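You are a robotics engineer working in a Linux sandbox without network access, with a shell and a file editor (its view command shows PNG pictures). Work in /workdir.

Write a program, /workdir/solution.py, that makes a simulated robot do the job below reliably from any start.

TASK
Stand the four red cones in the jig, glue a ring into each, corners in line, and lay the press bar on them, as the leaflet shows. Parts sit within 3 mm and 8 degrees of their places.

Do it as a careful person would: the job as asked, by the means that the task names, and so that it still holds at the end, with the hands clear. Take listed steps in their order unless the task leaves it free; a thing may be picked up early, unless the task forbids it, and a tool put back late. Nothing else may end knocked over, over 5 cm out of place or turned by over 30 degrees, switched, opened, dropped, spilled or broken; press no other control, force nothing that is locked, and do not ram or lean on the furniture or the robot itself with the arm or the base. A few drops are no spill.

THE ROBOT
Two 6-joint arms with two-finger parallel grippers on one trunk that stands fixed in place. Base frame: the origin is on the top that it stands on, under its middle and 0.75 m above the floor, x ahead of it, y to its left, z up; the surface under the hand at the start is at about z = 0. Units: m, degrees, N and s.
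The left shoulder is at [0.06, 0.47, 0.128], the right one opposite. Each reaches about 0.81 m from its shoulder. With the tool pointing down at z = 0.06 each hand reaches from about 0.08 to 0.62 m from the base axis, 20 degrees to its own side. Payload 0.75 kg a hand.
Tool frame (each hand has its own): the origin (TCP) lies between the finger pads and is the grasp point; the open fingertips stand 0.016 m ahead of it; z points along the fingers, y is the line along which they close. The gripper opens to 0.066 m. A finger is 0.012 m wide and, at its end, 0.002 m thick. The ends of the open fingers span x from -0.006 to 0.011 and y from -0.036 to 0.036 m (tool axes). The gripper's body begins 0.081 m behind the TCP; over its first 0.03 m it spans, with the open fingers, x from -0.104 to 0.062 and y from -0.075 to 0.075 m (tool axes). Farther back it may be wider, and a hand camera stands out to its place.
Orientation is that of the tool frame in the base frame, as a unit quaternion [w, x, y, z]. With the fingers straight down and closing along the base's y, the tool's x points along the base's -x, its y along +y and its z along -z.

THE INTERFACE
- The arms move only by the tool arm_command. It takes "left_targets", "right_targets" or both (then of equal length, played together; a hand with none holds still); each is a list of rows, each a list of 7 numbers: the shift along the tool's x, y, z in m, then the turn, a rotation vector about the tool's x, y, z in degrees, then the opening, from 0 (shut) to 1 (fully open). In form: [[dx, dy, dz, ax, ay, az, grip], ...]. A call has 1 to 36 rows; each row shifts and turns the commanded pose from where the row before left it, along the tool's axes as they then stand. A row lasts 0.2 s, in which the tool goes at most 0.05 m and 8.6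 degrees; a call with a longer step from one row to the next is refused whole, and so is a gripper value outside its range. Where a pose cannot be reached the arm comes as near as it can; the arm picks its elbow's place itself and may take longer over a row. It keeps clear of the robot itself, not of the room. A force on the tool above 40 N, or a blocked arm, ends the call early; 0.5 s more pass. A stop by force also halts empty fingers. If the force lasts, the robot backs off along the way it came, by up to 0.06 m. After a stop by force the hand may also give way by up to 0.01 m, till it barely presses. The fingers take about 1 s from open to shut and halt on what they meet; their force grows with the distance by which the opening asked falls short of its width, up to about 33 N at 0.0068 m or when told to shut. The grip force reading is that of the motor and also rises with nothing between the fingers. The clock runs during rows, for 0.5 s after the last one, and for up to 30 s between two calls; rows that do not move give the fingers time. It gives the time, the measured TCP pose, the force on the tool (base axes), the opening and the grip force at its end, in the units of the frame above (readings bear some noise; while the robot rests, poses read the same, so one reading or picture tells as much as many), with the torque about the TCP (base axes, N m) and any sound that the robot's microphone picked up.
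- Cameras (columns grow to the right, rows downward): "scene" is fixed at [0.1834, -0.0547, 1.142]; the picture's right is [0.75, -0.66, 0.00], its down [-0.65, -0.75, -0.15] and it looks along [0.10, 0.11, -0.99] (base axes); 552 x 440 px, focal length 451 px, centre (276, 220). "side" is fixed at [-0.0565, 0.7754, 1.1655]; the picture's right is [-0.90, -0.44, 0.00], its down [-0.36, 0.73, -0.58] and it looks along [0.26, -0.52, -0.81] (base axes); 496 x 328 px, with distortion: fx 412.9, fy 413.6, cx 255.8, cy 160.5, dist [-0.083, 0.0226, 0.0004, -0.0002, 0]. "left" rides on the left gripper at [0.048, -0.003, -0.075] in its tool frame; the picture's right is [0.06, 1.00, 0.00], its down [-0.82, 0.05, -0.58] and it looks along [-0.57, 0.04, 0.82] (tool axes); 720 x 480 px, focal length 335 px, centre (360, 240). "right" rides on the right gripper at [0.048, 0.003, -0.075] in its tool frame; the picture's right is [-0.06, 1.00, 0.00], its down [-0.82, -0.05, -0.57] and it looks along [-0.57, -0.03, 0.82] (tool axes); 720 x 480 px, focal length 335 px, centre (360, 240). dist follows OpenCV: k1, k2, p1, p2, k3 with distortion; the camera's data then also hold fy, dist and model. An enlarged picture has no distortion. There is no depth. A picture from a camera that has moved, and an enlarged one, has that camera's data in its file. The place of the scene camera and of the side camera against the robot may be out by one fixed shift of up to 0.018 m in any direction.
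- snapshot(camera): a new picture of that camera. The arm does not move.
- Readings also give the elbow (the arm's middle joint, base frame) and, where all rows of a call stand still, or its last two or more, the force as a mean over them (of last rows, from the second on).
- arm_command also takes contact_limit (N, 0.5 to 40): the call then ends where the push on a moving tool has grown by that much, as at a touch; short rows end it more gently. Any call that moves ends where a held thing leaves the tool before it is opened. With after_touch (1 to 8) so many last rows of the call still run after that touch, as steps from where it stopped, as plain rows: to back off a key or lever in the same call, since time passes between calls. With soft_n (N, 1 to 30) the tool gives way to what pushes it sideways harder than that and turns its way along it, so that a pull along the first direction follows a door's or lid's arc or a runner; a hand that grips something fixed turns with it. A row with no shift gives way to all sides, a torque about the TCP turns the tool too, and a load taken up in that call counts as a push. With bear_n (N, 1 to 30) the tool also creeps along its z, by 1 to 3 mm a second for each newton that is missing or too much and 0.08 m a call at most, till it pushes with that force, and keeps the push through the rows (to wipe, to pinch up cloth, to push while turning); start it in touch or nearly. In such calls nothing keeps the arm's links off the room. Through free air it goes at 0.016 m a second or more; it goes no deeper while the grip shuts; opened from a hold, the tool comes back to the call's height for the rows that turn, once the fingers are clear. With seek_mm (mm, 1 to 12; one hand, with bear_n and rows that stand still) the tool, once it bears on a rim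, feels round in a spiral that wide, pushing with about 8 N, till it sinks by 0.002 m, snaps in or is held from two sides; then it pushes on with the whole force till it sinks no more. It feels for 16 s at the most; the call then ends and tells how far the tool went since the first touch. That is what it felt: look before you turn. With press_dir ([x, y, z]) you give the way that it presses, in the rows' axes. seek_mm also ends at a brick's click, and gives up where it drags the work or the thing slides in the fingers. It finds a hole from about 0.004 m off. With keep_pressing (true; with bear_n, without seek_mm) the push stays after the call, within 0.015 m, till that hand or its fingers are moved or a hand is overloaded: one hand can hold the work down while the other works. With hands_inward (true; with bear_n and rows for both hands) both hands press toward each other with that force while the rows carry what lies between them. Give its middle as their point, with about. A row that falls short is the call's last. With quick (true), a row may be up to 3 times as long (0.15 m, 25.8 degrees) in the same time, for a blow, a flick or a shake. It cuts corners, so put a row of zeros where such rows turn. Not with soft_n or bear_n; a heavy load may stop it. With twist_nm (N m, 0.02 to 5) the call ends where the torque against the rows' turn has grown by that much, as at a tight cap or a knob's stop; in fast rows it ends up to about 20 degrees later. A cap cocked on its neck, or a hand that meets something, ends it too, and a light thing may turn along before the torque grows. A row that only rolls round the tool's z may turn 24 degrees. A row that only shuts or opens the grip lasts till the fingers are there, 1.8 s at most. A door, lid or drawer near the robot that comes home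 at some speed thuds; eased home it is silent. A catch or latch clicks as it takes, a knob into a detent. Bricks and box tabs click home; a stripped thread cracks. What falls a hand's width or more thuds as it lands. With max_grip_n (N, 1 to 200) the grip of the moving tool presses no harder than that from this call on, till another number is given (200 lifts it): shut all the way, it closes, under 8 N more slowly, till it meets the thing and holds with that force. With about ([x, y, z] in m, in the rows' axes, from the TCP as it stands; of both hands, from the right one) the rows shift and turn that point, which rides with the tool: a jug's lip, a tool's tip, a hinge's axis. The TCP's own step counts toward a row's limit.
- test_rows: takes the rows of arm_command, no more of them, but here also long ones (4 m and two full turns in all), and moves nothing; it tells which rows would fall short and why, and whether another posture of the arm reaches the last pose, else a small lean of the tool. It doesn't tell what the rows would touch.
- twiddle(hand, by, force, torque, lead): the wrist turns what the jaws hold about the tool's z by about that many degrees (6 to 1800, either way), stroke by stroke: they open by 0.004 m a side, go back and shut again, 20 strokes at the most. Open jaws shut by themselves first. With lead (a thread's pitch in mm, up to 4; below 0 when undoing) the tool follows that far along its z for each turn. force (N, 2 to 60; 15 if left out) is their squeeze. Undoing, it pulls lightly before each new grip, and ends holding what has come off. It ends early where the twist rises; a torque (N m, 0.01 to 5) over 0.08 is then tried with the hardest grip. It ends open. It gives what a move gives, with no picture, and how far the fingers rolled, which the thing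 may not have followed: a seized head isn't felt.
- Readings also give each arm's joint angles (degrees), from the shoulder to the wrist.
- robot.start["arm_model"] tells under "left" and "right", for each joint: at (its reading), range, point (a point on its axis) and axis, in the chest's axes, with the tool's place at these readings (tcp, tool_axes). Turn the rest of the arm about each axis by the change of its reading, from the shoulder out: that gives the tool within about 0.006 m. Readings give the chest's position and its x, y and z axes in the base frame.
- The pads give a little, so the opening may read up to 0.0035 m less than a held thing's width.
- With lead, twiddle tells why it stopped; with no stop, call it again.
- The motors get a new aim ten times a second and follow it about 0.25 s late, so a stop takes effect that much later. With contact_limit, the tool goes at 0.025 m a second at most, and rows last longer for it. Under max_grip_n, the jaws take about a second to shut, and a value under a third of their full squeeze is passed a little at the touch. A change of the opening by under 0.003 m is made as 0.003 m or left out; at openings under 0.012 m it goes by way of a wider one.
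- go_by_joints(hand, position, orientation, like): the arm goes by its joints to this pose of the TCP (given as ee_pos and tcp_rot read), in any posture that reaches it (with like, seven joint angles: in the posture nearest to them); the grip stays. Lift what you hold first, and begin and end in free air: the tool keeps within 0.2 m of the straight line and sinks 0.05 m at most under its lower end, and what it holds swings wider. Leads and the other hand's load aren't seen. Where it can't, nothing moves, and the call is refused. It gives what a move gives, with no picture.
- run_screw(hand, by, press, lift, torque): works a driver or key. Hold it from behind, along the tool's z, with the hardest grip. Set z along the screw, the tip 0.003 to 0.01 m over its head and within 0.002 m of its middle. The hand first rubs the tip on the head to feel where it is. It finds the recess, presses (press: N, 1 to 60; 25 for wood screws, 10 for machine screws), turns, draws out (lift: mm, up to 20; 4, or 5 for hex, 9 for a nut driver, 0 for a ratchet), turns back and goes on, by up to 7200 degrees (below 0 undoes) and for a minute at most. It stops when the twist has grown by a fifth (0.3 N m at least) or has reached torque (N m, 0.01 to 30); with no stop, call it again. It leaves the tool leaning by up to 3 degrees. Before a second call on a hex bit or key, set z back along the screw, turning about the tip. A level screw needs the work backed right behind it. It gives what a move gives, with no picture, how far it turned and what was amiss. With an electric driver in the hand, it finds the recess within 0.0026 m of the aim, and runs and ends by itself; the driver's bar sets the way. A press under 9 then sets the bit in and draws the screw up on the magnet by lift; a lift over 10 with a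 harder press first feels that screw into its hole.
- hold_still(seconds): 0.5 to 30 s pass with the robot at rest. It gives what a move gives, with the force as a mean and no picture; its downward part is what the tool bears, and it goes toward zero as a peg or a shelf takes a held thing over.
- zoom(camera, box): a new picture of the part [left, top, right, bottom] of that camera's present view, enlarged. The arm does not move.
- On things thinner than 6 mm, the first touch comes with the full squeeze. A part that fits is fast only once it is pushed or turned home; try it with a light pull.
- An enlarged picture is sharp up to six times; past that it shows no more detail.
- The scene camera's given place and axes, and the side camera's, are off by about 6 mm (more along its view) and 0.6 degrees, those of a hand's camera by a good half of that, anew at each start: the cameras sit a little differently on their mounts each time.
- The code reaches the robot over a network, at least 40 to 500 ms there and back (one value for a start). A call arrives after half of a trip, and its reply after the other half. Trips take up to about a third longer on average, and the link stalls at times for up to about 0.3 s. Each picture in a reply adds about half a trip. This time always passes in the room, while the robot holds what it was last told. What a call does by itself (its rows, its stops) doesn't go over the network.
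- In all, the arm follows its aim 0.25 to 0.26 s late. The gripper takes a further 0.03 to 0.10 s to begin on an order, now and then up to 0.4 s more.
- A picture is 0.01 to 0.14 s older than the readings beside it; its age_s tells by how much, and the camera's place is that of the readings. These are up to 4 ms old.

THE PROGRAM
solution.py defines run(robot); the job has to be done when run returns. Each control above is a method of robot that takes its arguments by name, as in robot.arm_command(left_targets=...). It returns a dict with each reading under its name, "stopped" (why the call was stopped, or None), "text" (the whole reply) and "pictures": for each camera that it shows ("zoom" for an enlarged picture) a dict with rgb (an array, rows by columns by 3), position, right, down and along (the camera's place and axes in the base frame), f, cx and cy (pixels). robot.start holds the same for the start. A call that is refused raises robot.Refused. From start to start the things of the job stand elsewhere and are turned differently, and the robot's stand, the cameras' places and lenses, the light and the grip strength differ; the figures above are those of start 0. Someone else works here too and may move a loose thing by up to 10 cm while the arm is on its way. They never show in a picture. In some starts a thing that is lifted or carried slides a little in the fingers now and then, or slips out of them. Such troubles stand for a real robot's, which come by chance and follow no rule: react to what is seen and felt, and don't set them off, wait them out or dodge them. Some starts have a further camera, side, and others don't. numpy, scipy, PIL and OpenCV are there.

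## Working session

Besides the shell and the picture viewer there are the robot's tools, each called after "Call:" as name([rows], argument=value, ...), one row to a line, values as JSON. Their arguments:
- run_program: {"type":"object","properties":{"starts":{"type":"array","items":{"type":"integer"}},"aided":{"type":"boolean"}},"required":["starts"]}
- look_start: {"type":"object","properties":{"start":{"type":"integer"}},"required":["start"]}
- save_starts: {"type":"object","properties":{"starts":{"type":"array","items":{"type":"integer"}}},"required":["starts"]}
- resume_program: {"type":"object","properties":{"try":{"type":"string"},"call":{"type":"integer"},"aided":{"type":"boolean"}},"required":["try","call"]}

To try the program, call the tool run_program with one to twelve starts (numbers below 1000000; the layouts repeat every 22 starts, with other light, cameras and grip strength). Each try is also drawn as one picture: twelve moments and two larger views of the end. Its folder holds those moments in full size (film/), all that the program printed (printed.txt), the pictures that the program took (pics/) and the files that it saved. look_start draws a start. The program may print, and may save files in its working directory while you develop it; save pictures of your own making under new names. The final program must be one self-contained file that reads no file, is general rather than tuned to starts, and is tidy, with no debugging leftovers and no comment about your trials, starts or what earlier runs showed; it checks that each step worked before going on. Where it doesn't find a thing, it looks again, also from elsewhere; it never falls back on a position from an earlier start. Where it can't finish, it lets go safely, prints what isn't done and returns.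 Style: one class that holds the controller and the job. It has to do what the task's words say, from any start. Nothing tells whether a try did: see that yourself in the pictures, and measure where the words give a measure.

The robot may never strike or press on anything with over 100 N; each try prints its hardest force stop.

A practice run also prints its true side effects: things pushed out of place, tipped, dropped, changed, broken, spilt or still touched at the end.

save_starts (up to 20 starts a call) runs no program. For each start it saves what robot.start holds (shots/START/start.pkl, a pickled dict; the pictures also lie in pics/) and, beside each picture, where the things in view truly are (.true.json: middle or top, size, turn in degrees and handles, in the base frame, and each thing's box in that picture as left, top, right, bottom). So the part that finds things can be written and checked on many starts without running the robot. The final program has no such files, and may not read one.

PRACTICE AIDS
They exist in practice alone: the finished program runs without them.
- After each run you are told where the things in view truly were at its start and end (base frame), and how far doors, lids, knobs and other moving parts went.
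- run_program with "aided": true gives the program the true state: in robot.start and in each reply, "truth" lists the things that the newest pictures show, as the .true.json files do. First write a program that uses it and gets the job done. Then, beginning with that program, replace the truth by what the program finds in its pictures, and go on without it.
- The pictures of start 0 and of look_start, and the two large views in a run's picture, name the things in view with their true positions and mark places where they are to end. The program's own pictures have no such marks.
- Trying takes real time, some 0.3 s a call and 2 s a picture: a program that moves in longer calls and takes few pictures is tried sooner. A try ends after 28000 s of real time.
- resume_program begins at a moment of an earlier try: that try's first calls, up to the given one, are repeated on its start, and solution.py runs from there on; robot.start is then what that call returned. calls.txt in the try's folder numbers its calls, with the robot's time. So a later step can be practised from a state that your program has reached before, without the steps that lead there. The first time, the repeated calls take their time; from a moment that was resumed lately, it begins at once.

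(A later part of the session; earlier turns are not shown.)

View /workdir/v/a.png

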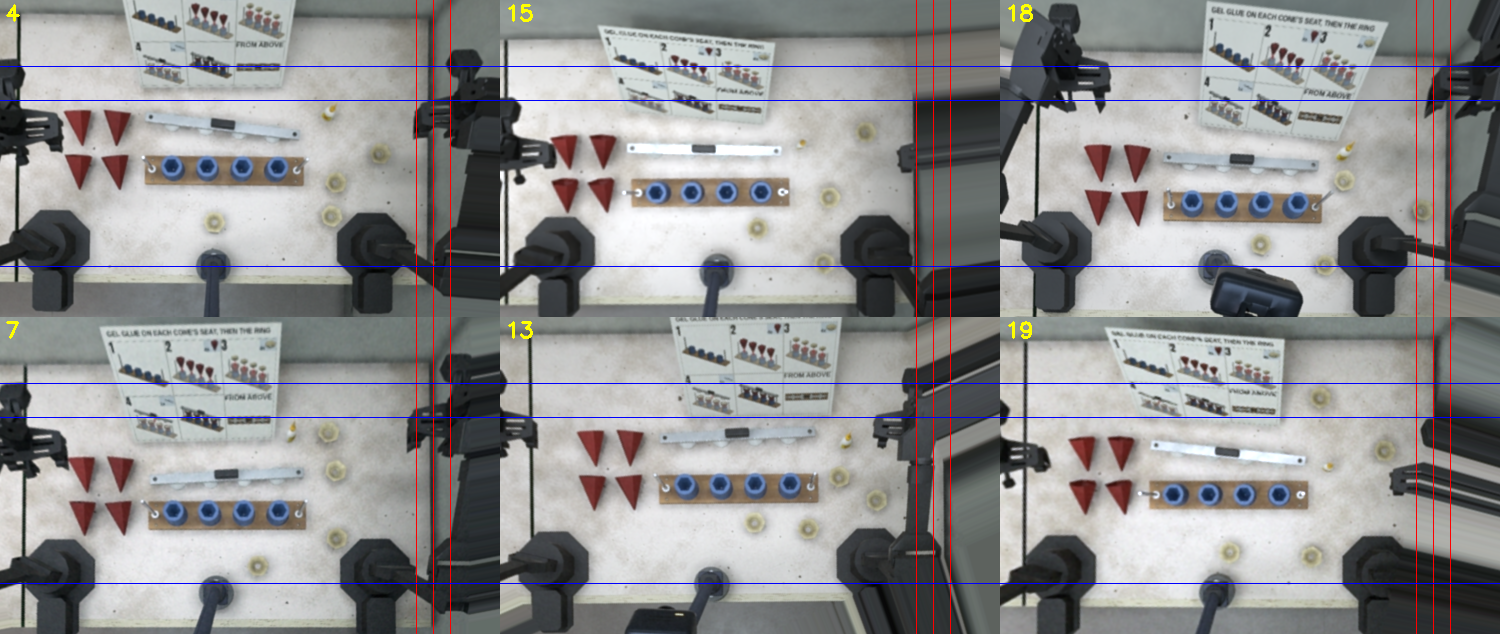

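```bash
cd /workdir; ls; ls src dev runs; wc -l src/*.py dev/*.py; cat src/a_head.py src/b_geom.py src/c_models.py
```

```text
dev
pics
runs
shots
solution.py
src
start0
v
dev:
an4.py
an5.py
base0.py
cal.pkl
col.py
e1.py
e2.py
e3.py
e4.py
e5.py
fitbar.py
fitcone.py
fitfinger.py
fitjig0.py
fitjig1.py
j0.pkl
j1.pkl
lib.py
mont.py
mount.py
rect.py
v0.py

runs:
003_start4
004_start4
005_start4
006_start4
007_start2
007_start4
007_start5
008_start2

src:
a_head.py
b_geom.py
c_models.py
d_vision.py
e_arm.py
   13 src/a_head.py
   75 src/b_geom.py
   94 src/c_models.py
  242 src/d_vision.py
   44 src/e_arm.py
   24 dev/an4.py
   23 dev/an5.py
   69 dev/base0.py
   27 dev/col.py
   20 dev/e1.py
   35 dev/e2.py
   21 dev/e3.py
   15 dev/e4.py
    9 dev/e5.py
   16 dev/fitbar.py
   30 dev/fitcone.py
   33 dev/fitfinger.py
   33 dev/fitjig0.py
   12 dev/fitjig1.py
   15 dev/lib.py
   18 dev/mont.py
   12 dev/mount.py
   20 dev/rect.py
  113 dev/v0.py
 1013 total
"""Stand four cones in the jig, glue a ring into each and lay the press bar on them.

Every part is found by fitting the edges of a solid model to the pictures. The same fits
calibrate the arms, whose readings differ from where the hands truly are.
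Lengths are in metres, angles in degrees; a twist is three degrees and three millimetres.
"""
from types import SimpleNamespace as Record

import cv2
import numpy as np
from scipy.spatial import ConvexHull
from scipy.spatial.transform import Rotation

# ---------------------------------------------------------------- geometry

X, Y, Z = np.eye(3)
inv = np.linalg.inv
norm = np.linalg.norm


def turn(vector):
    """Rotation matrix of a rotation vector."""
    return Rotation.from_rotvec(np.asarray(vector, float), degrees=True).as_matrix()


def rotvec(matrix):
    return Rotation.from_matrix(matrix[:3, :3]).as_rotvec(degrees=True)


def pose(position=(0, 0, 0), rotation=np.eye(3)):
    frame = np.eye(4)
    frame[:3, :3], frame[:3, 3] = rotation, position
    return frame


def spin(vector):
    return pose(rotation=turn(vector))


def carry(frame, points):
    return np.asarray(points) @ frame[:3, :3].T + frame[:3, 3]


def from_twist(twist):
    return pose(np.asarray(twist[3:]) / 1000, turn(twist[:3]))


def to_twist(frame):
    return np.r_[rotvec(frame), frame[:3, 3] * 1000]


def adjoint(frame):
    """Maps a small twist from the given frame into its parent."""
    rotation = frame[:3, :3]
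    lever = np.cross(frame[:3, 3] * 1000 * np.pi / 180, rotation.T).T
    return np.block([[rotation, np.zeros((3, 3))], [lever, rotation]])


def spread(*sigmas):
    """Covariance of independent errors."""
    return np.diag(np.square(np.maximum(sigmas, 1e-3)))


def heading(vector):
    return np.degrees(np.arctan2(vector[1], vector[0]))


def angle_between(a, b):
    return np.degrees(np.arctan2(norm(np.cross(a, b)), np.dot(a, b)))


def wrap(angle, period=360.0):
    return (angle + period / 2) % period - period / 2


def tool_axes(yaw, pitch=0.0, roll=0.0):
    """Fingers down, leant forward by pitch toward the heading yaw, then rolled."""
    return turn(yaw * Z) @ turn((180 - pitch) * Y) @ turn(roll * Z)


def raised(frame, height):
    return pose(height * Z) @ frame


def ramp(value, low, high):
    return np.clip((value - low) / (high - low), 0, 1)


# ---------------------------------------------------------------- solid models (given in mm)

def circle(radius, z, count=24, y=0.0, phase=0.0, depth=None):
    angles = np.radians(phase + np.arange(count) * 360 / count)
    return np.c_[radius * np.cos(angles), y + (depth or radius) * np.sin(angles), np.full(count, z)]


def hexagon(radius, z, y=0.0):
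    """Corners on the y axis, flats facing x."""
    return circle(radius, z, 6, y, 30)


def block(xs, ys, zs):
    return np.array([[x, y, z] for x in xs for y in ys for z in zs], float)


def solid(colour, *points, marks=(), drawn=None):
    """Convex hull of the points with its edges; marks are closed lines on its upper face.

    drawn picks, by their two ends, the edges that are modelled well enough to be fitted.
    """
    points = np.vstack(points)
    hull = ConvexHull(points)
    normals = hull.equations[:, :3]
    ends, sides = [], []
    for face, corners in enumerate(hull.simplices):
        for k, other in enumerate(hull.neighbors[face]):
            edge = points[np.delete(corners, k)]
            if other > face and normals[face] @ normals[other] < 0.99999:
                if drawn is None or drawn(edge):
                    ends.append(edge)
                    sides.append((normals[face], normals[other]))
    creased = [a @ b < 0.8 for a, b in sides]
    for line in marks:
        ends += list(np.stack([line, np.roll(line, -1, 0)], 1))
        sides += [(Z, Z)] * len(line)
        creased += [True] * len(line)
    return Record(colour=colour, ends=np.reshape(ends, (-1, 2, 3)) / 1000,
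                  sides=np.reshape(sides, (-1, 2, 3)), creased=np.array(creased, bool),
                  planes=np.unique(hull.equations.round(6), axis=0) / [1, 1, 1, 1000],
                  corners=points / 1000)


SOCKET_Y = np.array([-0.15, -0.05, 0.05, 0.15])
SOCKET_TOP, PIN_Y, PIN_TOP = 0.0645, 0.212, 0.155
JIG = [solid("brown", block((-42, 42), (-235, 235), (0, 12)), drawn=lambda e: e[:, 2].min() > 1)]
JIG += [solid("blue", circle(33.6, 12, y=y), circle(29.1, 64.5, y=y),
              marks=[hexagon(21.6, 64.5, y)], drawn=lambda e: e[:, 2].max() > 13)
        for y in SOCKET_Y * 1000]
JIG += [solid("any", circle(5, 22, 16, y), circle(5, 153, 16, y), circle(4, 155, 16, y),
              drawn=lambda e: e[:, 2].max() > 23) for y in (-212, 212)]
JIG += [solid("any", circle(11, 12, y=y), circle(11, 22, y=y), drawn=lambda e: e[:, 2].max() > 13)
        for y in (-212, 212)]

# The cone's origin is the middle of its mouth, its tip on -z.
CONE = [solid("red", hexagon(41, 0), hexagon(2.3, -99))]
CONE_LYING = pose((0, 0, 0.0336), turn(71.3 * Y))

RING = [solid("cream", hexagon(33.4, 16), hexagon(33.4, 13.5), circle(17, 0),
              drawn=lambda e: e[:, 2].min() > 13)]

BAR = [solid("steel", block((-14, 14), (-228, 228), (12, 24)),
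             marks=[circle(6.4, 24, 16, y) for y in (-212, 212)]),
       solid("dark", block((-9.5, 9.5), (-34, 34), (24, 47.3)))]
BAR += [solid("any", circle(27, 0, y=y), circle(27, 2, y=y), circle(10, 10, y=y),
              drawn=lambda e: False) for y in SOCKET_Y * 1000]

BOTTLE = [solid("any", circle(17, 0, depth=11.5), circle(17, 50, depth=11.5), circle(7, 63)),
          solid("yellow", circle(7, 63, 16), circle(7, 72, 16)),
          solid("yellow", circle(3.5, 73, 12), circle(1, 108, 12))]

def mirrored(width, colour, points, **options):
    """A pair of finger solids at an opening, in the tool frame."""
    points = np.array(points, float) + [0, width * 500, 0]
    return [solid(colour, points * [1, side, 1], **options) for side in (-1, 1)]


def fingertips(width):
    """The outline of the fingers' ends."""
    points = [[8.9, 0, 16], [-1.1, 0, 16], [8.9, 1.5, 16], [-1.1, 1.5, 16],
              [-10.6, 0, -45], [-10.6, 20, -45], [18.6, 0, -30], [18.6, 20, -30]]
    parts = mirrored(width, "dark", points, drawn=lambda e: e[:, 2].max() > 0)
    for part in parts:
        part.creased[:] = False
    return parts


def finger_shadow(width):
    """A little more than the fingers cover in their camera's picture."""
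    return mirrored(width, "dark", np.vstack([block((-2.3, 10), (-1, 2.5), [17]),
                                              block((-13, 21), (-1, 21), [-30]),
                                              block((-17, 29), (-1, 21), [-62])]))
```

```bash
cd /workdir; cat src/d_vision.py src/e_arm.py
```

```text
# ---------------------------------------------------------------- pictures

def camera_pose(picture):
    axes = np.array([picture["right"], picture["down"], picture["along"]]).T
    return pose(picture["position"], Rotation.from_matrix(axes).as_matrix())


def white_of(picture):
    """Colour of the bench in a picture, scaled to a mean of one."""
    view = Record(f=picture["f"], centre=np.array([picture["cx"], picture["cy"]]),
                  frame=camera_pose(picture))
    rgb = cv2.blur(picture["rgb"].astype(np.float32), (5, 5))[::4, ::4]
    pixels = np.dstack(np.meshgrid(np.arange(rgb.shape[1]), np.arange(rgb.shape[0]))) * 4.0
    spots = on_plane(view, pixels.reshape(-1, 2), 0.0)
    bench = rgb.reshape(-1, 3)[(abs(spots[:, 0] - 0.28) < 0.24) & (abs(spots[:, 1]) < 0.56)]
    if len(bench) < 200:
        bench = rgb.reshape(-1, 3)
    bench = bench[bench.sum(1) >= np.percentile(bench.sum(1), 60)]
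    white = np.median(bench / bench.mean(1, keepdims=True), axis=0)
    return white.astype(np.float32)


def make_view(picture, white, frame):
    """A picture scaled so that the bench is about (1, 1, 1), with its camera."""
    rgb = cv2.GaussianBlur(picture["rgb"].astype(np.float32), (0, 0), 0.9) / white
    level = max(np.percentile(rgb[::4, ::4].mean(2), 80), 110.0)
    return Record(rgb=(rgb / level).astype(np.float32), f=picture["f"], frame=frame,
                  centre=np.array([picture["cx"], picture["cy"]]), size=np.array(rgb.shape[1::-1]))


def colour_score(colour, rgb):
    """How well pixels match a named colour, from 0 to 1."""
    logs = np.log(rgb + 0.027)
    red, blue, level = logs[..., 0] - logs[..., 1], logs[..., 2] - logs[..., 1], rgb.mean(-1)
    lit = ramp(level, 0.16, 0.28)
    if colour == "red":
        return ramp(red, 0.3, 0.55) * ramp(blue, -0.4, -0.25)
    if colour == "blue":
        return ramp(blue - red, 0.18, 0.33) * ramp(level, 0.08, 0.16)
    if colour == "brown":
        return ramp(red, 0.05, 0.13) * ramp(-blue, 0.05, 0.13) * ramp(-red, -0.55, -0.35) * lit
    if colour == "cream":
        return ramp(-blue, 0.08, 0.15) * ramp(-red, -0.15, -0.09) * ramp(blue, -0.6, -0.45) * lit
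    if colour == "yellow":
        return ramp(-blue, 0.4, 0.65) * ramp(-red, -0.5, -0.35) * lit
    if colour == "steel":
        return ramp(blue - red, 0.02, 0.07) * ramp(red - blue, -0.33, -0.22) * ramp(level, 0.25, 0.4)
    if colour == "dark":
        return ramp(-rgb.max(-1), -0.55, -0.33)
    return np.ones_like(level)


def project(view, points):
    """Pixels of points given in the camera's frame."""
    return points[..., :2] / np.maximum(points[..., 2:], 1e-3) * view.f + view.centre


def pixel_of(view, points):
    return project(view, carry(inv(view.frame), points))


def on_plane(view, pixels, height):
    """Where the rays through the pixels meet a level plane."""
    pixels = np.atleast_2d(pixels)
    rays = np.c_[(pixels - view.centre) / view.f, np.ones(len(pixels))] @ view.frame[:3, :3].T
    origin = view.frame[:3, 3]
    return origin + rays * ((height - origin[2]) / np.minimum(rays[:, 2:], -1e-6))


def in_picture(view, pixels, border=3):
    return ((pixels > border) & (pixels < view.size - border)).all(-1)


def look_up(image, pixels):
    pixels = (pixels - 0.5).astype(np.float32)
    return cv2.remap(image, pixels[..., 0], pixels[..., 1], cv2.INTER_LINEAR,
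                     borderMode=cv2.BORDER_REPLICATE)


def hidden(part, points, eye):
    """Which points the part hides from the eye; all in the part's frame."""
    near = points @ part.planes[:, :3].T + part.planes[:, 3] + 2e-4
    far = part.planes[:, :3] @ eye + part.planes[:, 3] + 2e-4
    crossing = near / np.where(near == far, 1e-9, near - far)
    enter = np.where(near > 0, np.where(far < 0, crossing, 2), 0).max(1)
    leave = np.where((near <= 0) & (far > 0), crossing, 1).min(1)
    return enter < leave


def visible_edges(view, parts, relative, blockers=(), step=5.0):
    """Points along the edges that the camera sees of a model at a pose relative to it.

    blockers are pairs of another model and its pose relative to the camera.
    """
    eye = inv(relative)[:3, 3]
    points, normals, outer, owner = [], [], [], []
    for index, part in enumerate(parts):
        facing = np.einsum("ejk,ek->ej", part.sides, eye - part.ends[:, 0]) > 0
        rim = facing[:, 0] != facing[:, 1]
        ends = carry(relative, part.ends)
        keep = (rim | (facing.all(1) & part.creased)) & (ends[..., 2].min(1) > 0.015)
        pixels = project(view, ends[keep])
        along = pixels[:, 1] - pixels[:, 0]
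        length = norm(along, axis=1) + 1e-9
        across = along[:, ::-1] * [1, -1] / length[:, None]
        middle = part.corners.mean(0)
        inward = project(view, carry(relative, 0.98 * part.ends[keep, 0] + 0.02 * middle))
        across *= np.where((across * (inward - pixels[:, 0])).sum(1) > 0, -1, 1)[:, None]
        counts = np.clip(length / step, 1, 90).astype(int) * (length > 1)
        edge = np.repeat(np.arange(len(counts)), counts)
        share = (np.arange(len(edge)) - np.repeat(np.cumsum(counts) - counts, counts) + 0.5)
        share = (share / counts[edge])[:, None]
        points.append(part.ends[keep][edge, 0] * (1 - share) + part.ends[keep][edge, 1] * share)
        normals.append(across[edge])
        outer.append(rim[keep][edge])
        owner.append(np.full(len(edge), index))
    points, normals, outer, owner = map(np.concatenate, (points, normals, outer, owner))
    seen = in_picture(view, project(view, carry(relative, points)))
    for index, part in enumerate(parts):
        seen[seen] = ~hidden(part, points[seen], eye) | (owner[seen] == index)
    for others, place in blockers:
        theirs = carry(inv(place) @ relative, points)
        for part in others:
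            seen[seen] = ~hidden(part, theirs[seen], inv(place)[:3, 3])
    colours = np.array([part.colour for part in parts])[owner[seen]]
    return Record(points=points[seen], normals=normals[seen], outer=outer[seen], colours=colours)


def edge_evidence(view, edges, pixels, reach):
    """Strength of a fitting edge in the picture at offsets along each point's normal."""
    offsets = np.arange(-reach - 3, reach + 3.01, 0.5)
    lines = pixels[:, None] + offsets[:, None] * edges.normals[:, None]
    sideways = edges.normals[:, None, ::-1] * [1.5, -1.5]
    profile = sum(look_up(view.rgb, lines + k * sideways) for k in (-1, 0, 1)) / 3
    logs = np.log(profile + 0.15)
    change = logs[:, 7:-5] - logs[:, 5:-7]
    grey = change.mean(2, keepdims=True)
    slope = np.sqrt(grey[..., 0] ** 2 + 6 * ((change - grey) ** 2).sum(2))
    match = np.ones(profile.shape[:2], np.float32)
    for colour in set(edges.colours):
        match[edges.colours == colour] = colour_score(colour, profile[edges.colours == colour])
    inside, outside = match[:, :-12], match[:, 12:]
    plain = (edges.colours == "any")[:, None]
    fitting = np.where(edges.outer[:, None], inside * (1 - 0.7 * outside),
                       0.7 * np.maximum(inside, outside))
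    return offsets[6:-6], slope, np.where(plain, 0.5, fitting)


def match_edges(view, edges, pixels, reach):
    """The offset of the picture's edge from each point, and a weight for it."""
    offsets, slope, fitting = edge_evidence(view, edges, pixels, reach)
    strength = slope / (slope + 0.04) * (0.08 + 0.92 * fitting)
    peak = (slope[:, 1:-1] >= slope[:, 2:]) & (slope[:, 1:-1] > slope[:, :-2])
    score = peak * strength[:, 1:-1] * np.exp(-0.5 * (offsets[1:-1] / reach) ** 2)
    best, rows = score.argmax(1) + 1, np.arange(len(pixels))
    before, top, after = (slope[rows, best + k] for k in (-1, 0, 1))
    shift = np.clip(0.25 * (before - after) / np.minimum(before - 2 * top + after, -1e-6), -1, 1)
    return offsets[best] + shift, strength[rows, best] * (score.max(1) > 0.03)


def best_shift(view, edges, pixels, reach):
    """The shift in the picture, within reach, that lays the model's outline on its colour."""
    stride = max(1.5, reach / 22)
    steps = np.arange(-reach, reach + 0.1, stride)
    shifts = np.dstack(np.meshgrid(steps, steps)).reshape(-1, 2)
    score = np.zeros(len(shifts))
    for colour in set(edges.colours) - {"any"}:
        pick = np.nonzero((edges.colours == colour) & edges.outer)[0]
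        if len(pick):
            thin = 1 + len(pick) // 150
            pick = pick[::thin]
            image = cv2.GaussianBlur(colour_score(colour, view.rgb), (0, 0), stride)
            spots = pixels[pick] + shifts[:, None]
            gap = edges.normals[pick] * (1.5 + 1.5 * stride)
            score += thin * (look_up(image, spots - gap) - look_up(image, spots + gap)).sum(1)
    score *= 1 - 0.3 * (shifts ** 2).sum(1) / reach ** 2
    return shifts[score.argmax()], stride


def pixel_motion(view, relative, points):
    """Derivative of the points' pixels by a twist of the model."""
    base = project(view, carry(relative, points))
    moved = [project(view, carry(relative @ from_twist(0.01 * e), points)) for e in np.eye(6)]
    return (np.stack(moved, 2) - base[..., None]) * 100


def fit_once(view, parts, guess, doubt, blockers, start, slack):
    """One run of the edge fit, from coarse to fine, begun at the pose start."""
    lost = Record(relative=guess, information=np.zeros((6, 6)), share=0.0, count=0)
    edges = visible_edges(view, parts, start, blockers)
    if len(edges.points) < 12:
        return lost
    prior, relative = inv(doubt), start
    motion = pixel_motion(view, start, edges.points)
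    sigma = np.sqrt(np.median(np.einsum("nik,kl,nil->n", motion, doubt, motion)))
    reach = float(np.clip(slack * sigma, 3, 110))
    if reach > 7:
        shift, stride = best_shift(view, edges, project(view, carry(start, edges.points)), reach)
        mean = motion.mean(0)
        gain = doubt @ mean.T @ inv(mean @ doubt @ mean.T + np.eye(2))
        relative = start @ from_twist(gain @ shift)
        reach = min(reach, 6 + 2 * stride + reach / 10)
    while True:
        edges = visible_edges(view, parts, relative, blockers)
        if len(edges.points) < 12:
            return lost
        pixels = project(view, carry(relative, edges.points))
        offsets, weights = match_edges(view, edges, pixels, np.ceil(reach))
        slopes = np.einsum("ni,nik->nk", edges.normals, pixel_motion(view, relative, edges.points))
        strayed, step = to_twist(inv(guess) @ relative), np.zeros(6)
        for scale in (1.0, 0.5, 0.3, 0.25):
            misses = offsets - slopes @ step
            trust = weights / (1 + (misses / max(scale * reach, 0.6)) ** 2) ** 2
            information = (slopes.T * trust) @ slopes * 0.5
            step = np.linalg.solve(information + prior,
                                   0.5 * slopes.T @ (trust * offsets) - prior @ strayed)
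        relative = relative @ from_twist(step)
        if reach <= 2:
            break
        reach = max(2, reach * 0.75)
    found = (abs(offsets - slopes @ step) < 1.3) & (weights > 0.12)
    return Record(relative=relative, information=information, share=float(found.mean()),
                  count=int(found.sum()))


def fit_model(view, parts, guess, doubt, blockers=(), good=0.7, tries=6, slack=2.5):
    """Fits a model's edges to the view, from a guess of its pose relative to the camera.

    doubt is the guess's covariance, as a twist of the model. Gives the pose, what the picture
    tells about it (an information matrix) and the share of the edges that were found.
    """
    best = fit_once(view, parts, guess, doubt, blockers, guess, slack)
    strays = np.random.default_rng(0).standard_normal((tries // 2, 6)) @ np.linalg.cholesky(doubt).T
    for stray in np.stack([strays, -strays], 1).reshape(-1, 6):
        if best.share >= good:
            break
        other = fit_once(view, parts, guess, doubt, blockers, guess @ from_twist(stray), slack)
        if other.share * other.count > best.share * best.count:
            best = other
    return best


# ---------------------------------------------------------------- arm kinematics

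SIDE = {"left": 1, "right": -1}
SHOULDER = {hand: np.array([0.06, 0.47 * side, 0.128]) for hand, side in SIDE.items()}
AXES = np.array([Z, Y, Y, Z, Y, Z])
LINKS = np.array([[0, 0, 0], [0.06, 0, 0.3], [0, 0, 0], [0, 0, 0.3], [0, 0, 0], [0, 0, 0.1997]])
LOWEST = np.array([-175, -104, 2, -175, -105, -175])
HIGHEST = np.array([175, 70, 178, 175, 126, 175])
CAMERA_MOUNT = {"left": pose((0.048, -0.003, -0.0743), turn((-28.09, -26.47, 83.63))),
                "right": pose((0.048, 0.003, -0.0743), turn((-26.9, -28.55, 90.22)))}


def joint_signs(hand):
    """The left arm's readings are mirrored."""
    return np.where(AXES[:, 2] > 0, -SIDE[hand], 1)


def chain(hand, joints):
    """The frame of each joint, turned, and last the tool's."""
    frames, frame = [], pose(SHOULDER[hand])
    for rotation, link in zip(turn(AXES * np.asarray(joints)[:, None]), LINKS):
        frames.append(frame @ pose(rotation=rotation))
        frame = frames[-1] @ pose(link)
    return frames + [frame]


def solve_arm(hand, tool, near):
    """Joint angles for a tool pose, with the wrist nearest to those given; None out of reach."""
    wrist = tool[:3, 3] - LINKS[5, 2] * tool[:3, 2] - SHOULDER[hand]
    upper, fore, distance = norm(LINKS[1]), LINKS[3, 2], norm(wrist)
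    if not 0.08 < distance < upper + fore - 0.002:
        return None
    opening = np.degrees(np.arccos((upper ** 2 + distance ** 2 - fore ** 2) / (2 * upper * distance)))
    bend = np.degrees(np.arccos((distance ** 2 - upper ** 2 - fore ** 2) / (2 * upper * fore)))
    crook = angle_between(LINKS[1], Z)
    arm = [heading(wrist), angle_between(wrist, Z) - opening - crook, bend + crook]
    rest = (turn(arm[0] * Z) @ turn((arm[1] + arm[2]) * Y)).T @ tool[:3, :3]
    twist, pitch = heading(rest[:, 2]), angle_between(rest[:, 2], Z)
    roll = heading((turn(twist * Z) @ turn(pitch * Y)).T @ rest[:, 0])
    options = np.array([arm + [twist, pitch, roll], arm + [twist + 180, -pitch, roll + 180]])
    options = near + wrap(options - near)
    return options[abs(options - near).sum(1).argmin()]
```

```bash
cd /workdir; cat dev/lib.py dev/base0.py dev/v0.py dev/an4.py dev/mont.py
```

```text
import glob,json,pickle,os,sys
for f in sorted(glob.glob('/workdir/src/[a-y]_*.py')): exec(compile(open(f).read(),f,'exec'))
np.set_printoptions(precision=2, suppress=True, linewidth=170)
def load(f):
    c=json.load(open(f[:-4]+'.json'));c['rgb']=cv2.imread(f)[...,::-1].copy();return c
def overlay(view,items,sc=1,blockers=()):
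    im=np.clip(255*(view.rgb[...,::-1]*0.8)**0.8,0,255).astype(np.uint8);im=cv2.resize(im,None,fx=sc,fy=sc,interpolation=cv2.INTER_CUBIC)
    for parts,rel in items:
        e=visible_edges(view,parts,rel,blockers,3)
        for u in project(view,carry(rel,e.points)): cv2.circle(im,(int(u[0]*sc),int(u[1]*sc)),0,(0,255,0),-1)
    return im
def grid(ims,cols,out='/workdir/v/a.png'):
    H=max(i.shape[0] for i in ims);W=max(i.shape[1] for i in ims);M=np.zeros((-(-len(ims)//cols)*H,cols*W,3),np.uint8)
    for k,i in enumerate(ims): M[k//cols*H:k//cols*H+i.shape[0],k%cols*W:k%cols*W+i.shape[1]]=i
    cv2.imwrite(out,M)
import time, pickle
import numpy as np, cv2
from scipy.spatial.transform import Rotation as Rot
np.set_printoptions(precision=4, suppress=True, linewidth=170)
DOWN = np.diag([-1.0, 1.0, -1.0])
def rx(a): return Rot.from_euler('x', a, degrees=True).as_matrix()
def ry(a): return Rot.from_euler('y', a, degrees=True).as_matrix()
def rz(a): return Rot.from_euler('z', a, degrees=True).as_matrix()
def rv(R): return Rot.from_matrix(R).as_rotvec(degrees=True)
def vr(v): return Rot.from_rotvec(v, degrees=True).as_matrix()
def qR(q): return Rot.from_quat([q[1], q[2], q[3], q[0]]).as_matrix()
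def ori(yaw=0, pitch=0, roll=0):
    return rz(yaw) @ ry(-pitch) @ DOWN @ rz(roll)
class Dev:
    def __init__(s, robot):
        s.r = robot; s.last = robot.start
        s.cmd = {h: s.pose(h) for h in ('left', 'right')}
        s.g = {h: min(1.0, s.last[h+'_gripper_width']/0.0659) for h in ('left', 'right')}
        s.log = []
    def pose(s, h): return np.array(s.last[h+'_ee_pos']), qR(s.last[h+'_tcp_rot'])
    def rows(s, h, p, R, g, v=0.03, w=6.0, n=1):
        p0, R0 = s.cmd[h]
        d = np.asarray(p, float) - p0; a = rv(R0.T @ R)
        n = max(n, int(np.ceil(max(np.linalg.norm(d)/v, np.linalg.norm(a)/w))))
        out = []
        for i in range(n):
            Ri = R0 @ vr(a*i/n)
            out.append([*(Ri.T @ d/n), *(a/n), g])
        return [[float(x) for x in r] for r in out]
    def go(s, h, p=None, R=None, g=None, v=0.03, w=6.0, n=1, hold=0, **kw):
        p = s.cmd[h][0] if p is None else np.asarray(p, float)
        R = s.cmd[h][1] if R is None else R
        if g is not None: s.g[h] = g
        rows = s.rows(h, p, R, s.g[h], v, w, n) + [[0,0,0,0,0,0,s.g[h]]]*hold
        for i in range(0, len(rows), 36):
            t = time.time()
            s.last = s.r.arm_command(**{h+'_targets': rows[i:i+36]}, **kw)
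            if s.last['stopped']: break
        s.cmd[h] = (p, R)
        pm, Rm = s.pose(h)
        P(f"{h} t={s.last['time_s']} real={time.time()-t:.1f} rows={len(rows)} cmd={p} err={(pm-p)*1000} rot={rv(Rm@R.T)} w={s.last[h+'_gripper_width']} gf={s.last[h+'_finger_force']} F={s.last[h+'_wrist_force']} q={s.last[h+'_joint angles']} pics={list(s.last.get('pictures',{}))} stop={s.last['stopped']}")
        if s.last['stopped']:
            print(s.last['text']); s.cmd[h] = (pm, Rm)
        return s.last
    def snap(s, c):
        t = time.time(); r = s.r.snapshot(camera=c); return r
    def zoom(s, c, box):
        t = time.time(); r = s.r.zoom(camera=c, box=[int(b) for b in box]); return r
    def zoom_at(s, c, P, size):
        cam = s.r.start['pictures'][c]
        d = np.asarray(P) - cam['position']; z = d @ cam['along']
        u = cam['cx'] + cam['f']*(d@cam['right'])/z; v = cam['cy'] + cam['f']*(d@cam['down'])/z
        H, W = cam['rgb'].shape[:2]
        hw = size*cam['f']/z/2; hh = hw*H/W
        u = np.clip(u, hw, W-hw); v = np.clip(v, hh, H-hh)
        return s.zoom(c, [u-hw, v-hh, u+hw, v+hh])
    def zoom_hand(s, h, P, size):
        p, R = s.pose(h)
        st = s.r.start; p0, R0 = np.array(st[h+'_ee_pos']), qR(st[h+'_tcp_rot']); c0 = st['pictures'][h]
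        T = R @ R0.T
        pos = p + T @ (c0['position']-p0)
        d = np.asarray(P) - pos; z = d @ (T@c0['along'])
        u = 360 + c0['f']*(d@(T@c0['right']))/z; v = 240 + c0['f']*(d@(T@c0['down']))/z
        hw = min(360, size*c0['f']/z/2); hh = hw*2/3
        u = np.clip(u, hw, 720-hw); v = np.clip(v, hh, 480-hh)
        return s.zoom(h, [u-hw, v-hh, u+hw, v+hh])
LOG = []
def P(*a):
    LOG.append(' '.join(str(x) for x in a)); open('log.txt', 'w').write('\n'.join(LOG)+'\n')
import json, numpy as np, cv2
from types import SimpleNamespace as NS
from scipy.spatial import ConvexHull
from scipy.spatial.transform import Rotation as Rot
from scipy.optimize import least_squares
np.set_printoptions(precision=2, suppress=True, linewidth=170)
def vr(v): return Rot.from_rotvec(v, degrees=True).as_matrix()
def rv(R): return Rot.from_matrix(R).as_rotvec(degrees=True)
def pose(p=(0,0,0),R=np.eye(3)):
    T=np.eye(4);T[:3,:3]=R;T[:3,3]=p;return T
def ap(T,P): return P@T[:3,:3].T+T[:3,3]
def loop(r,z,n=24,x=0,y=0,ph=0,ry=None):
    a=np.radians(ph+np.arange(n)*360/n); return np.c_[x+r*np.cos(a),y+(ry or r)*np.sin(a),np.full(n,z)]
def box(hx,hy,z0,z1,x=0,y=0): return np.array([[x+a*hx,y+b*hy,z] for z in (z0,z1) for a in (-1,1) for b in (-1,1)])
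def solid(V,name,decals=()):
    h=ConvexHull(V);eq=h.equations;E=[];N=[]
    for f,tri in enumerate(h.simplices):
        for k in range(3):
            g=h.neighbors[f,k]
            if g>f and eq[f,:3]@eq[g,:3]<0.99999: E.append(np.delete(tri,k));N.append((eq[f,:3],eq[g,:3]))
    N=list(N);sharp=[a@b<0.8 for a,b in N]
    for D,n in decals:
        k=len(V);V=np.vstack([V,D])
        for i in range(len(D)): E.append((k+i,k+(i+1)%len(D)));N.append((n,n));sharp.append(True)
    return NS(V=V,E=np.array(E),N=np.array(N,float),sharp=np.array(sharp),planes=np.unique(eq.round(7),axis=0),name=name)
def load(f):
    c=json.load(open(f[:-4]+'.json'));img=cv2.imread(f).astype(np.float32)
    return NS(T=pose(c['position'],Rot.from_matrix(np.array([c['right'],c['down'],c['along']]).T).as_matrix()),f=c['f'],c=np.array([c['cx'],c['cy']]),img=img,sm=cv2.GaussianBlur(img,(0,0),0.8))
def proj(v,Q): return Q[...,:2]/Q[...,2:]*v.f+v.c
def samples(v,M,parts,step=5):
    """M: object->camera"""
    c=np.linalg.inv(M)[:3,3];out=[]
    for k,s in enumerate(parts):
        A,B=s.V[s.E[:,0]],s.V[s.E[:,1]]
        fr=np.einsum('ejk,ek->ej',s.N,c-A)>0
        use=(fr[:,0]!=fr[:,1])|(fr.all(1)&s.sharp)
        for e in np.nonzero(use)[0]:
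            Q=ap(M,np.array([A[e],B[e]]))
            if Q[:,2].min()<0.02: continue
            u=proj(v,Q);L=np.linalg.norm(u[1]-u[0])
            if L<1: continue
            n=int(min(80,max(1,L/step)));t=(u[1]-u[0])/L
            for a in (np.arange(n)+.5)/n: out.append((k,*s.E[e],a,t[1],-t[0]))
    o=np.array(out);P=points(parts,o);u=proj(v,ap(M,P));H,W=v.img.shape[:2]
    ok=(u[:,0]>3)&(u[:,0]<W-4)&(u[:,1]>3)&(u[:,1]<H-4)
    for k,s in enumerate(parts):
        d0=P@s.planes[:,:3].T+s.planes[:,3]+2e-4;d1=c@s.planes[:,:3].T+s.planes[:,3]+2e-4
        with np.errstate(all='ignore'): t=d0/(d0-d1)
        lo=np.where(d0>0,np.where(d1<0,t,2),0).max(1);hi=np.where((d0<=0)&(d1>0),t,1).min(1)
        ok&=~((lo<hi)&(o[:,0]!=k))
    return o[ok]
def points(parts,o):
    off=np.cumsum([0]+[len(s.V) for s in parts]);V=np.vstack([s.V for s in parts]);b=off[o[:,0].astype(int)]
    return V[b+o[:,1].astype(int)]*(1-o[:,3:4])+V[b+o[:,2].astype(int)]*o[:,3:4]
def search(v,u,n,R,dark=0):
    s=np.arange(-R-2,R+2.01,.5);t=np.c_[-n[:,1],n[:,0]];pr=0
    for a in (-1.5,0,1.5):
        m=(u[:,None]+s[None,:,None]*n[:,None]+a*t[:,None]-.5).astype(np.float32)
        pr=pr+cv2.remap(v.sm,m[...,0],m[...,1],cv2.INTER_LINEAR,borderMode=cv2.BORDER_REPLICATE)/3
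    g=np.linalg.norm(pr[:,2:]-pr[:,:-2],axis=2);s=s[1:-1]
    pk=(g[:,1:-1]>=g[:,2:])&(g[:,1:-1]>g[:,:-2])
    sc=pk*g[:,1:-1]/(g[:,1:-1]+8)*np.exp(-.5*(s[1:-1]/R)**2)
    i=sc.argmax(1)+1;k=np.arange(len(u));a,b,c=g[k,i-1],g[k,i],g[k,i+1]
    d=s[i]+.25*(a-c)/np.minimum(a-2*b+c,-1e-6)
    w=(sc.max(1)>0.2)*b/(b+8)
    if dark: w*=pr.max(2).min(1)>dark
    return u+np.clip(d,-R-2,R+2)[:,None]*n,w
def draw(v,M,parts,sc=1):
    im=cv2.resize(v.img,None,fx=sc,fy=sc).astype(np.uint8)
    for u in proj(v,ap(M,points(parts,samples(v,M,parts,3)))): cv2.circle(im,(int(u[0]*sc),int(u[1]*sc)),0,(0,255,0),-1)
    return im
UP=(0,0,1)
JP=dict(pitch=100,top=65,rt=29,rb=33,rf=34.5,zf=17,hexr=21.2,pz=12,px=42,py=232,pin=213,pr=4,pt=160,cr=11,cz=20,sx=29,sy=213,sr=4)
def jig(P,build=True):
    P=NS(**{k:x/1000 for k,x in P.items()});o=[]
    for y in np.array([-1.5,-.5,.5,1.5])*P.pitch:
        o.append((np.vstack([loop(P.rt,P.top,y=y),loop(P.rb,P.zf,y=y)]),'sock',[(loop(P.hexr,P.top,6,y=y,ph=30),UP)]))
        o.append((np.vstack([loop(P.rf,P.pz,y=y),loop(P.rf,P.zf,y=y)]),'flange',[]))
    o.append((box(P.px,P.py,0,P.pz),'plate',[(loop(P.sr,P.pz,12,x=a*P.sx,y=b*P.sy),UP) for a in (-1,1) for b in (-1,1)]))
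    for y in (-P.pin,P.pin):
        o.append((np.vstack([loop(P.pr,P.cz,16,y=y),loop(P.pr,P.pt,16,y=y)]),'pin',[]))
        o.append((np.vstack([loop(P.cr,P.pz,y=y),loop(P.cr,P.cz,y=y)]),'collar',[]))
    return [solid(*a) if build else NS(V=np.vstack([a[0]]+[d for d,_ in a[2]])) for a in o]
def shape_fit(model,P,free,views,Ms,ranges,dark=0,verbose=True):
    P=dict(P)
    for R in ranges:
        parts=model(P);data=[]
        for n,v in views.items():
            o=samples(v,Ms[n],parts);u=proj(v,ap(Ms[n],points(parts,o)))
            m,w=search(v,u,o[:,4:6],R,dark if 'zoom' not in n else 0);data.append((n,o[w>0],m[w>0],w[w>0]))
        for it in range(3):
            p0=model(P,False);dp=[model({**P,k:P[k]+.1},False) for k in free];rows=[];rs=[];info={}
            for j,(n,o,m,w) in enumerate(data):
                v=views[n];M=Ms[n];X=points(p0,o)
                f=lambda M,X:((proj(v,ap(M,X))-m)*o[:,4:6]).sum(1)
                r=f(M,X);J=np.zeros((len(r),len(free)+6*len(data)))
                for i,q in enumerate(dp): J[:,i]=(f(M,points(q,o))-r)/.1
                for i in range(6):
                    e=np.zeros(6);e[i]=.01;J[:,len(free)+6*j+i]=(f(M@pose(e[3:]/1000,vr(e[:3])),X)-r)/.01
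                ww=np.sqrt(w/(1+(r/max(.4,R/5))**2));rows.append(J*ww[:,None]);rs.append(r*ww);info[n]=np.median(np.abs(r))
            J=np.vstack(rows);r=np.concatenate(rs);x=-np.linalg.solve(J.T@J+.02*np.eye(J.shape[1]),J.T@r)
            for i,k in enumerate(free): P[k]+=x[i]
            for j,(n,*_) in enumerate(data):
                e=x[len(free)+6*j:][:6];Ms[n]=Ms[n]@pose(e[3:]/1000,vr(e[:3]))
    if verbose: print({k:round(float(x),1) for k,x in P.items()});print({k:round(float(x),2) for k,x in info.items()})
    return P
BP=dict(L=228,hx=14,z0=14,z1=30,hole=212,hr=6.5,kx=11,ky=35,kz=48,pr=28,pz=4,pitch=100)
def mk(o,build): return [solid(*a) if build else NS(V=np.vstack([a[0]]+[d for d,_ in a[2]])) for a in o]
def bar(P,build=True):
    P=NS(**{k:x/1000 for k,x in P.items()})
    o=[(box(P.hx,P.L,P.z0,P.z1),'beam',[(loop(P.hr,P.z1,16,y=y),UP) for y in (-P.hole,P.hole)]),(box(P.kx,P.ky,P.z1,P.kz),'knob',[])]
    for y in np.array([-1.5,-.5,.5,1.5])*P.pitch: o.append((np.vstack([loop(P.pr,0,y=y),loop(P.pr,P.pz,y=y)]),'pad',[]))
    return mk(o,build)
exec(open('/workdir/dev/lib.py').read())
def qR(q): return Rotation.from_quat([q[1], q[2], q[3], q[0]]).as_matrix()
OUT={}
for st in (4,5,2):
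    d=f'runs/007_start{st}/';S=pickle.load(open(d+'start.pkl','rb'));D=pickle.load(open(d+'data.pkl','rb'))
    W={c:white_of(S['pictures'][c]) for c in ('scene','left','right')};mount={}
    for h in SIDE:
        ad=adjoint(CAMERA_MOUNT[h]);r=fit_model(make_view(S['pictures'][h],W[h],None),fingertips(.0659),inv(CAMERA_MOUNT[h]),ad@spread(.25,.25,.25,2.7,2.7,2.7)@ad.T,good=.9)
        mount[h]=inv(r.relative);print(h,r.share,to_twist(inv(CAMERA_MOUNT[h])@mount[h]))
    v=make_view(S['pictures']['scene'],W['scene'],camera_pose(S['pictures']['scene']))
    r=fit_model(v,JIG,inv(v.frame)@pose((.28,-.02,0)),spread(.5,.5,3,20,20,5));J=v.frame@r.relative;print('jig',to_twist(J),r.share)
    J=pose([*J[:2,3],0],turn(heading(J[:,0])*Z));o=[]
    for h,rd,p in D:
        v=make_view(p,W[h],camera_pose(p))
        if h=='scene':
            r=fit_model(v,JIG,inv(v.frame)@J,spread(.7,.7,1,5,5,15));print('zoom',to_twist(v.frame@r.relative),r.share,np.sqrt(np.diag(inv(r.information))));continue
        T=pose(rd[h+'_ee_pos'],qR(rd[h+'_tcp_rot']));q=np.delete(rd[h+'_joint angles'],2)*joint_signs(h)
        ad=adjoint(inv(J)@T);C=ad@spread(2,2,3,5,5,5)@ad.T+spread(0,0,.6,10,10,1)
        r=fit_model(v,JIG,inv(T@mount[h])@J,C,[(finger_shadow(.0659),inv(mount[h]))])
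        Tt=J@inv(r.relative)@inv(mount[h]);ad=adjoint(inv(Tt)@J);cov=ad@inv(r.information+1e-6*np.eye(6))@ad.T
        o.append((h,T,q,Tt,cov,r.share))
        if st==4: print(h[0],q,'fk',norm(to_twist(inv(T)@chain(h,q)[-1])).round(1),'err',rotvec(Tt@inv(T)),(Tt-T)[:3,3]*1e3,round(r.share,2),np.sqrt(np.diag(cov)).max().round(2))
    OUT[st]=o;print([round(x[-1],2) for x in o])
pickle.dump(OUT,open('dev/cal.pkl','wb'))
#!/usr/bin/env python3
"""mont.py out cols scale files..."""
import sys,cv2,numpy as np,os
out,cols,sc=sys.argv[1],int(sys.argv[2]),float(sys.argv[3])
ims=[]
for f in sys.argv[4:]:
    crop=None
    if ':' in f: f,c=f.split(':'); crop=[int(x) for x in c.split(',')]
    i=cv2.imread(f)
    if crop: i=i[crop[1]:crop[3],crop[0]:crop[2]]
    i=cv2.resize(i,None,fx=sc,fy=sc,interpolation=cv2.INTER_AREA if sc<1 else cv2.INTER_CUBIC)
    i=(255*(i/255.)**0.8).astype(np.uint8)
    cv2.putText(i,os.path.basename(f)[:-4],(3,12),0,0.45,(0,255,255),1); ims.append(i)
H=max(i.shape[0] for i in ims);W=max(i.shape[1] for i in ims)
rows=(len(ims)+cols-1)//cols
M=np.zeros((rows*H,cols*W,3),np.uint8)
for k,i in enumerate(ims): M[k//cols*H:k//cols*H+i.shape[0],k%cols*W:k%cols*W+i.shape[1]]=i
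cv2.imwrite(out,M)
```

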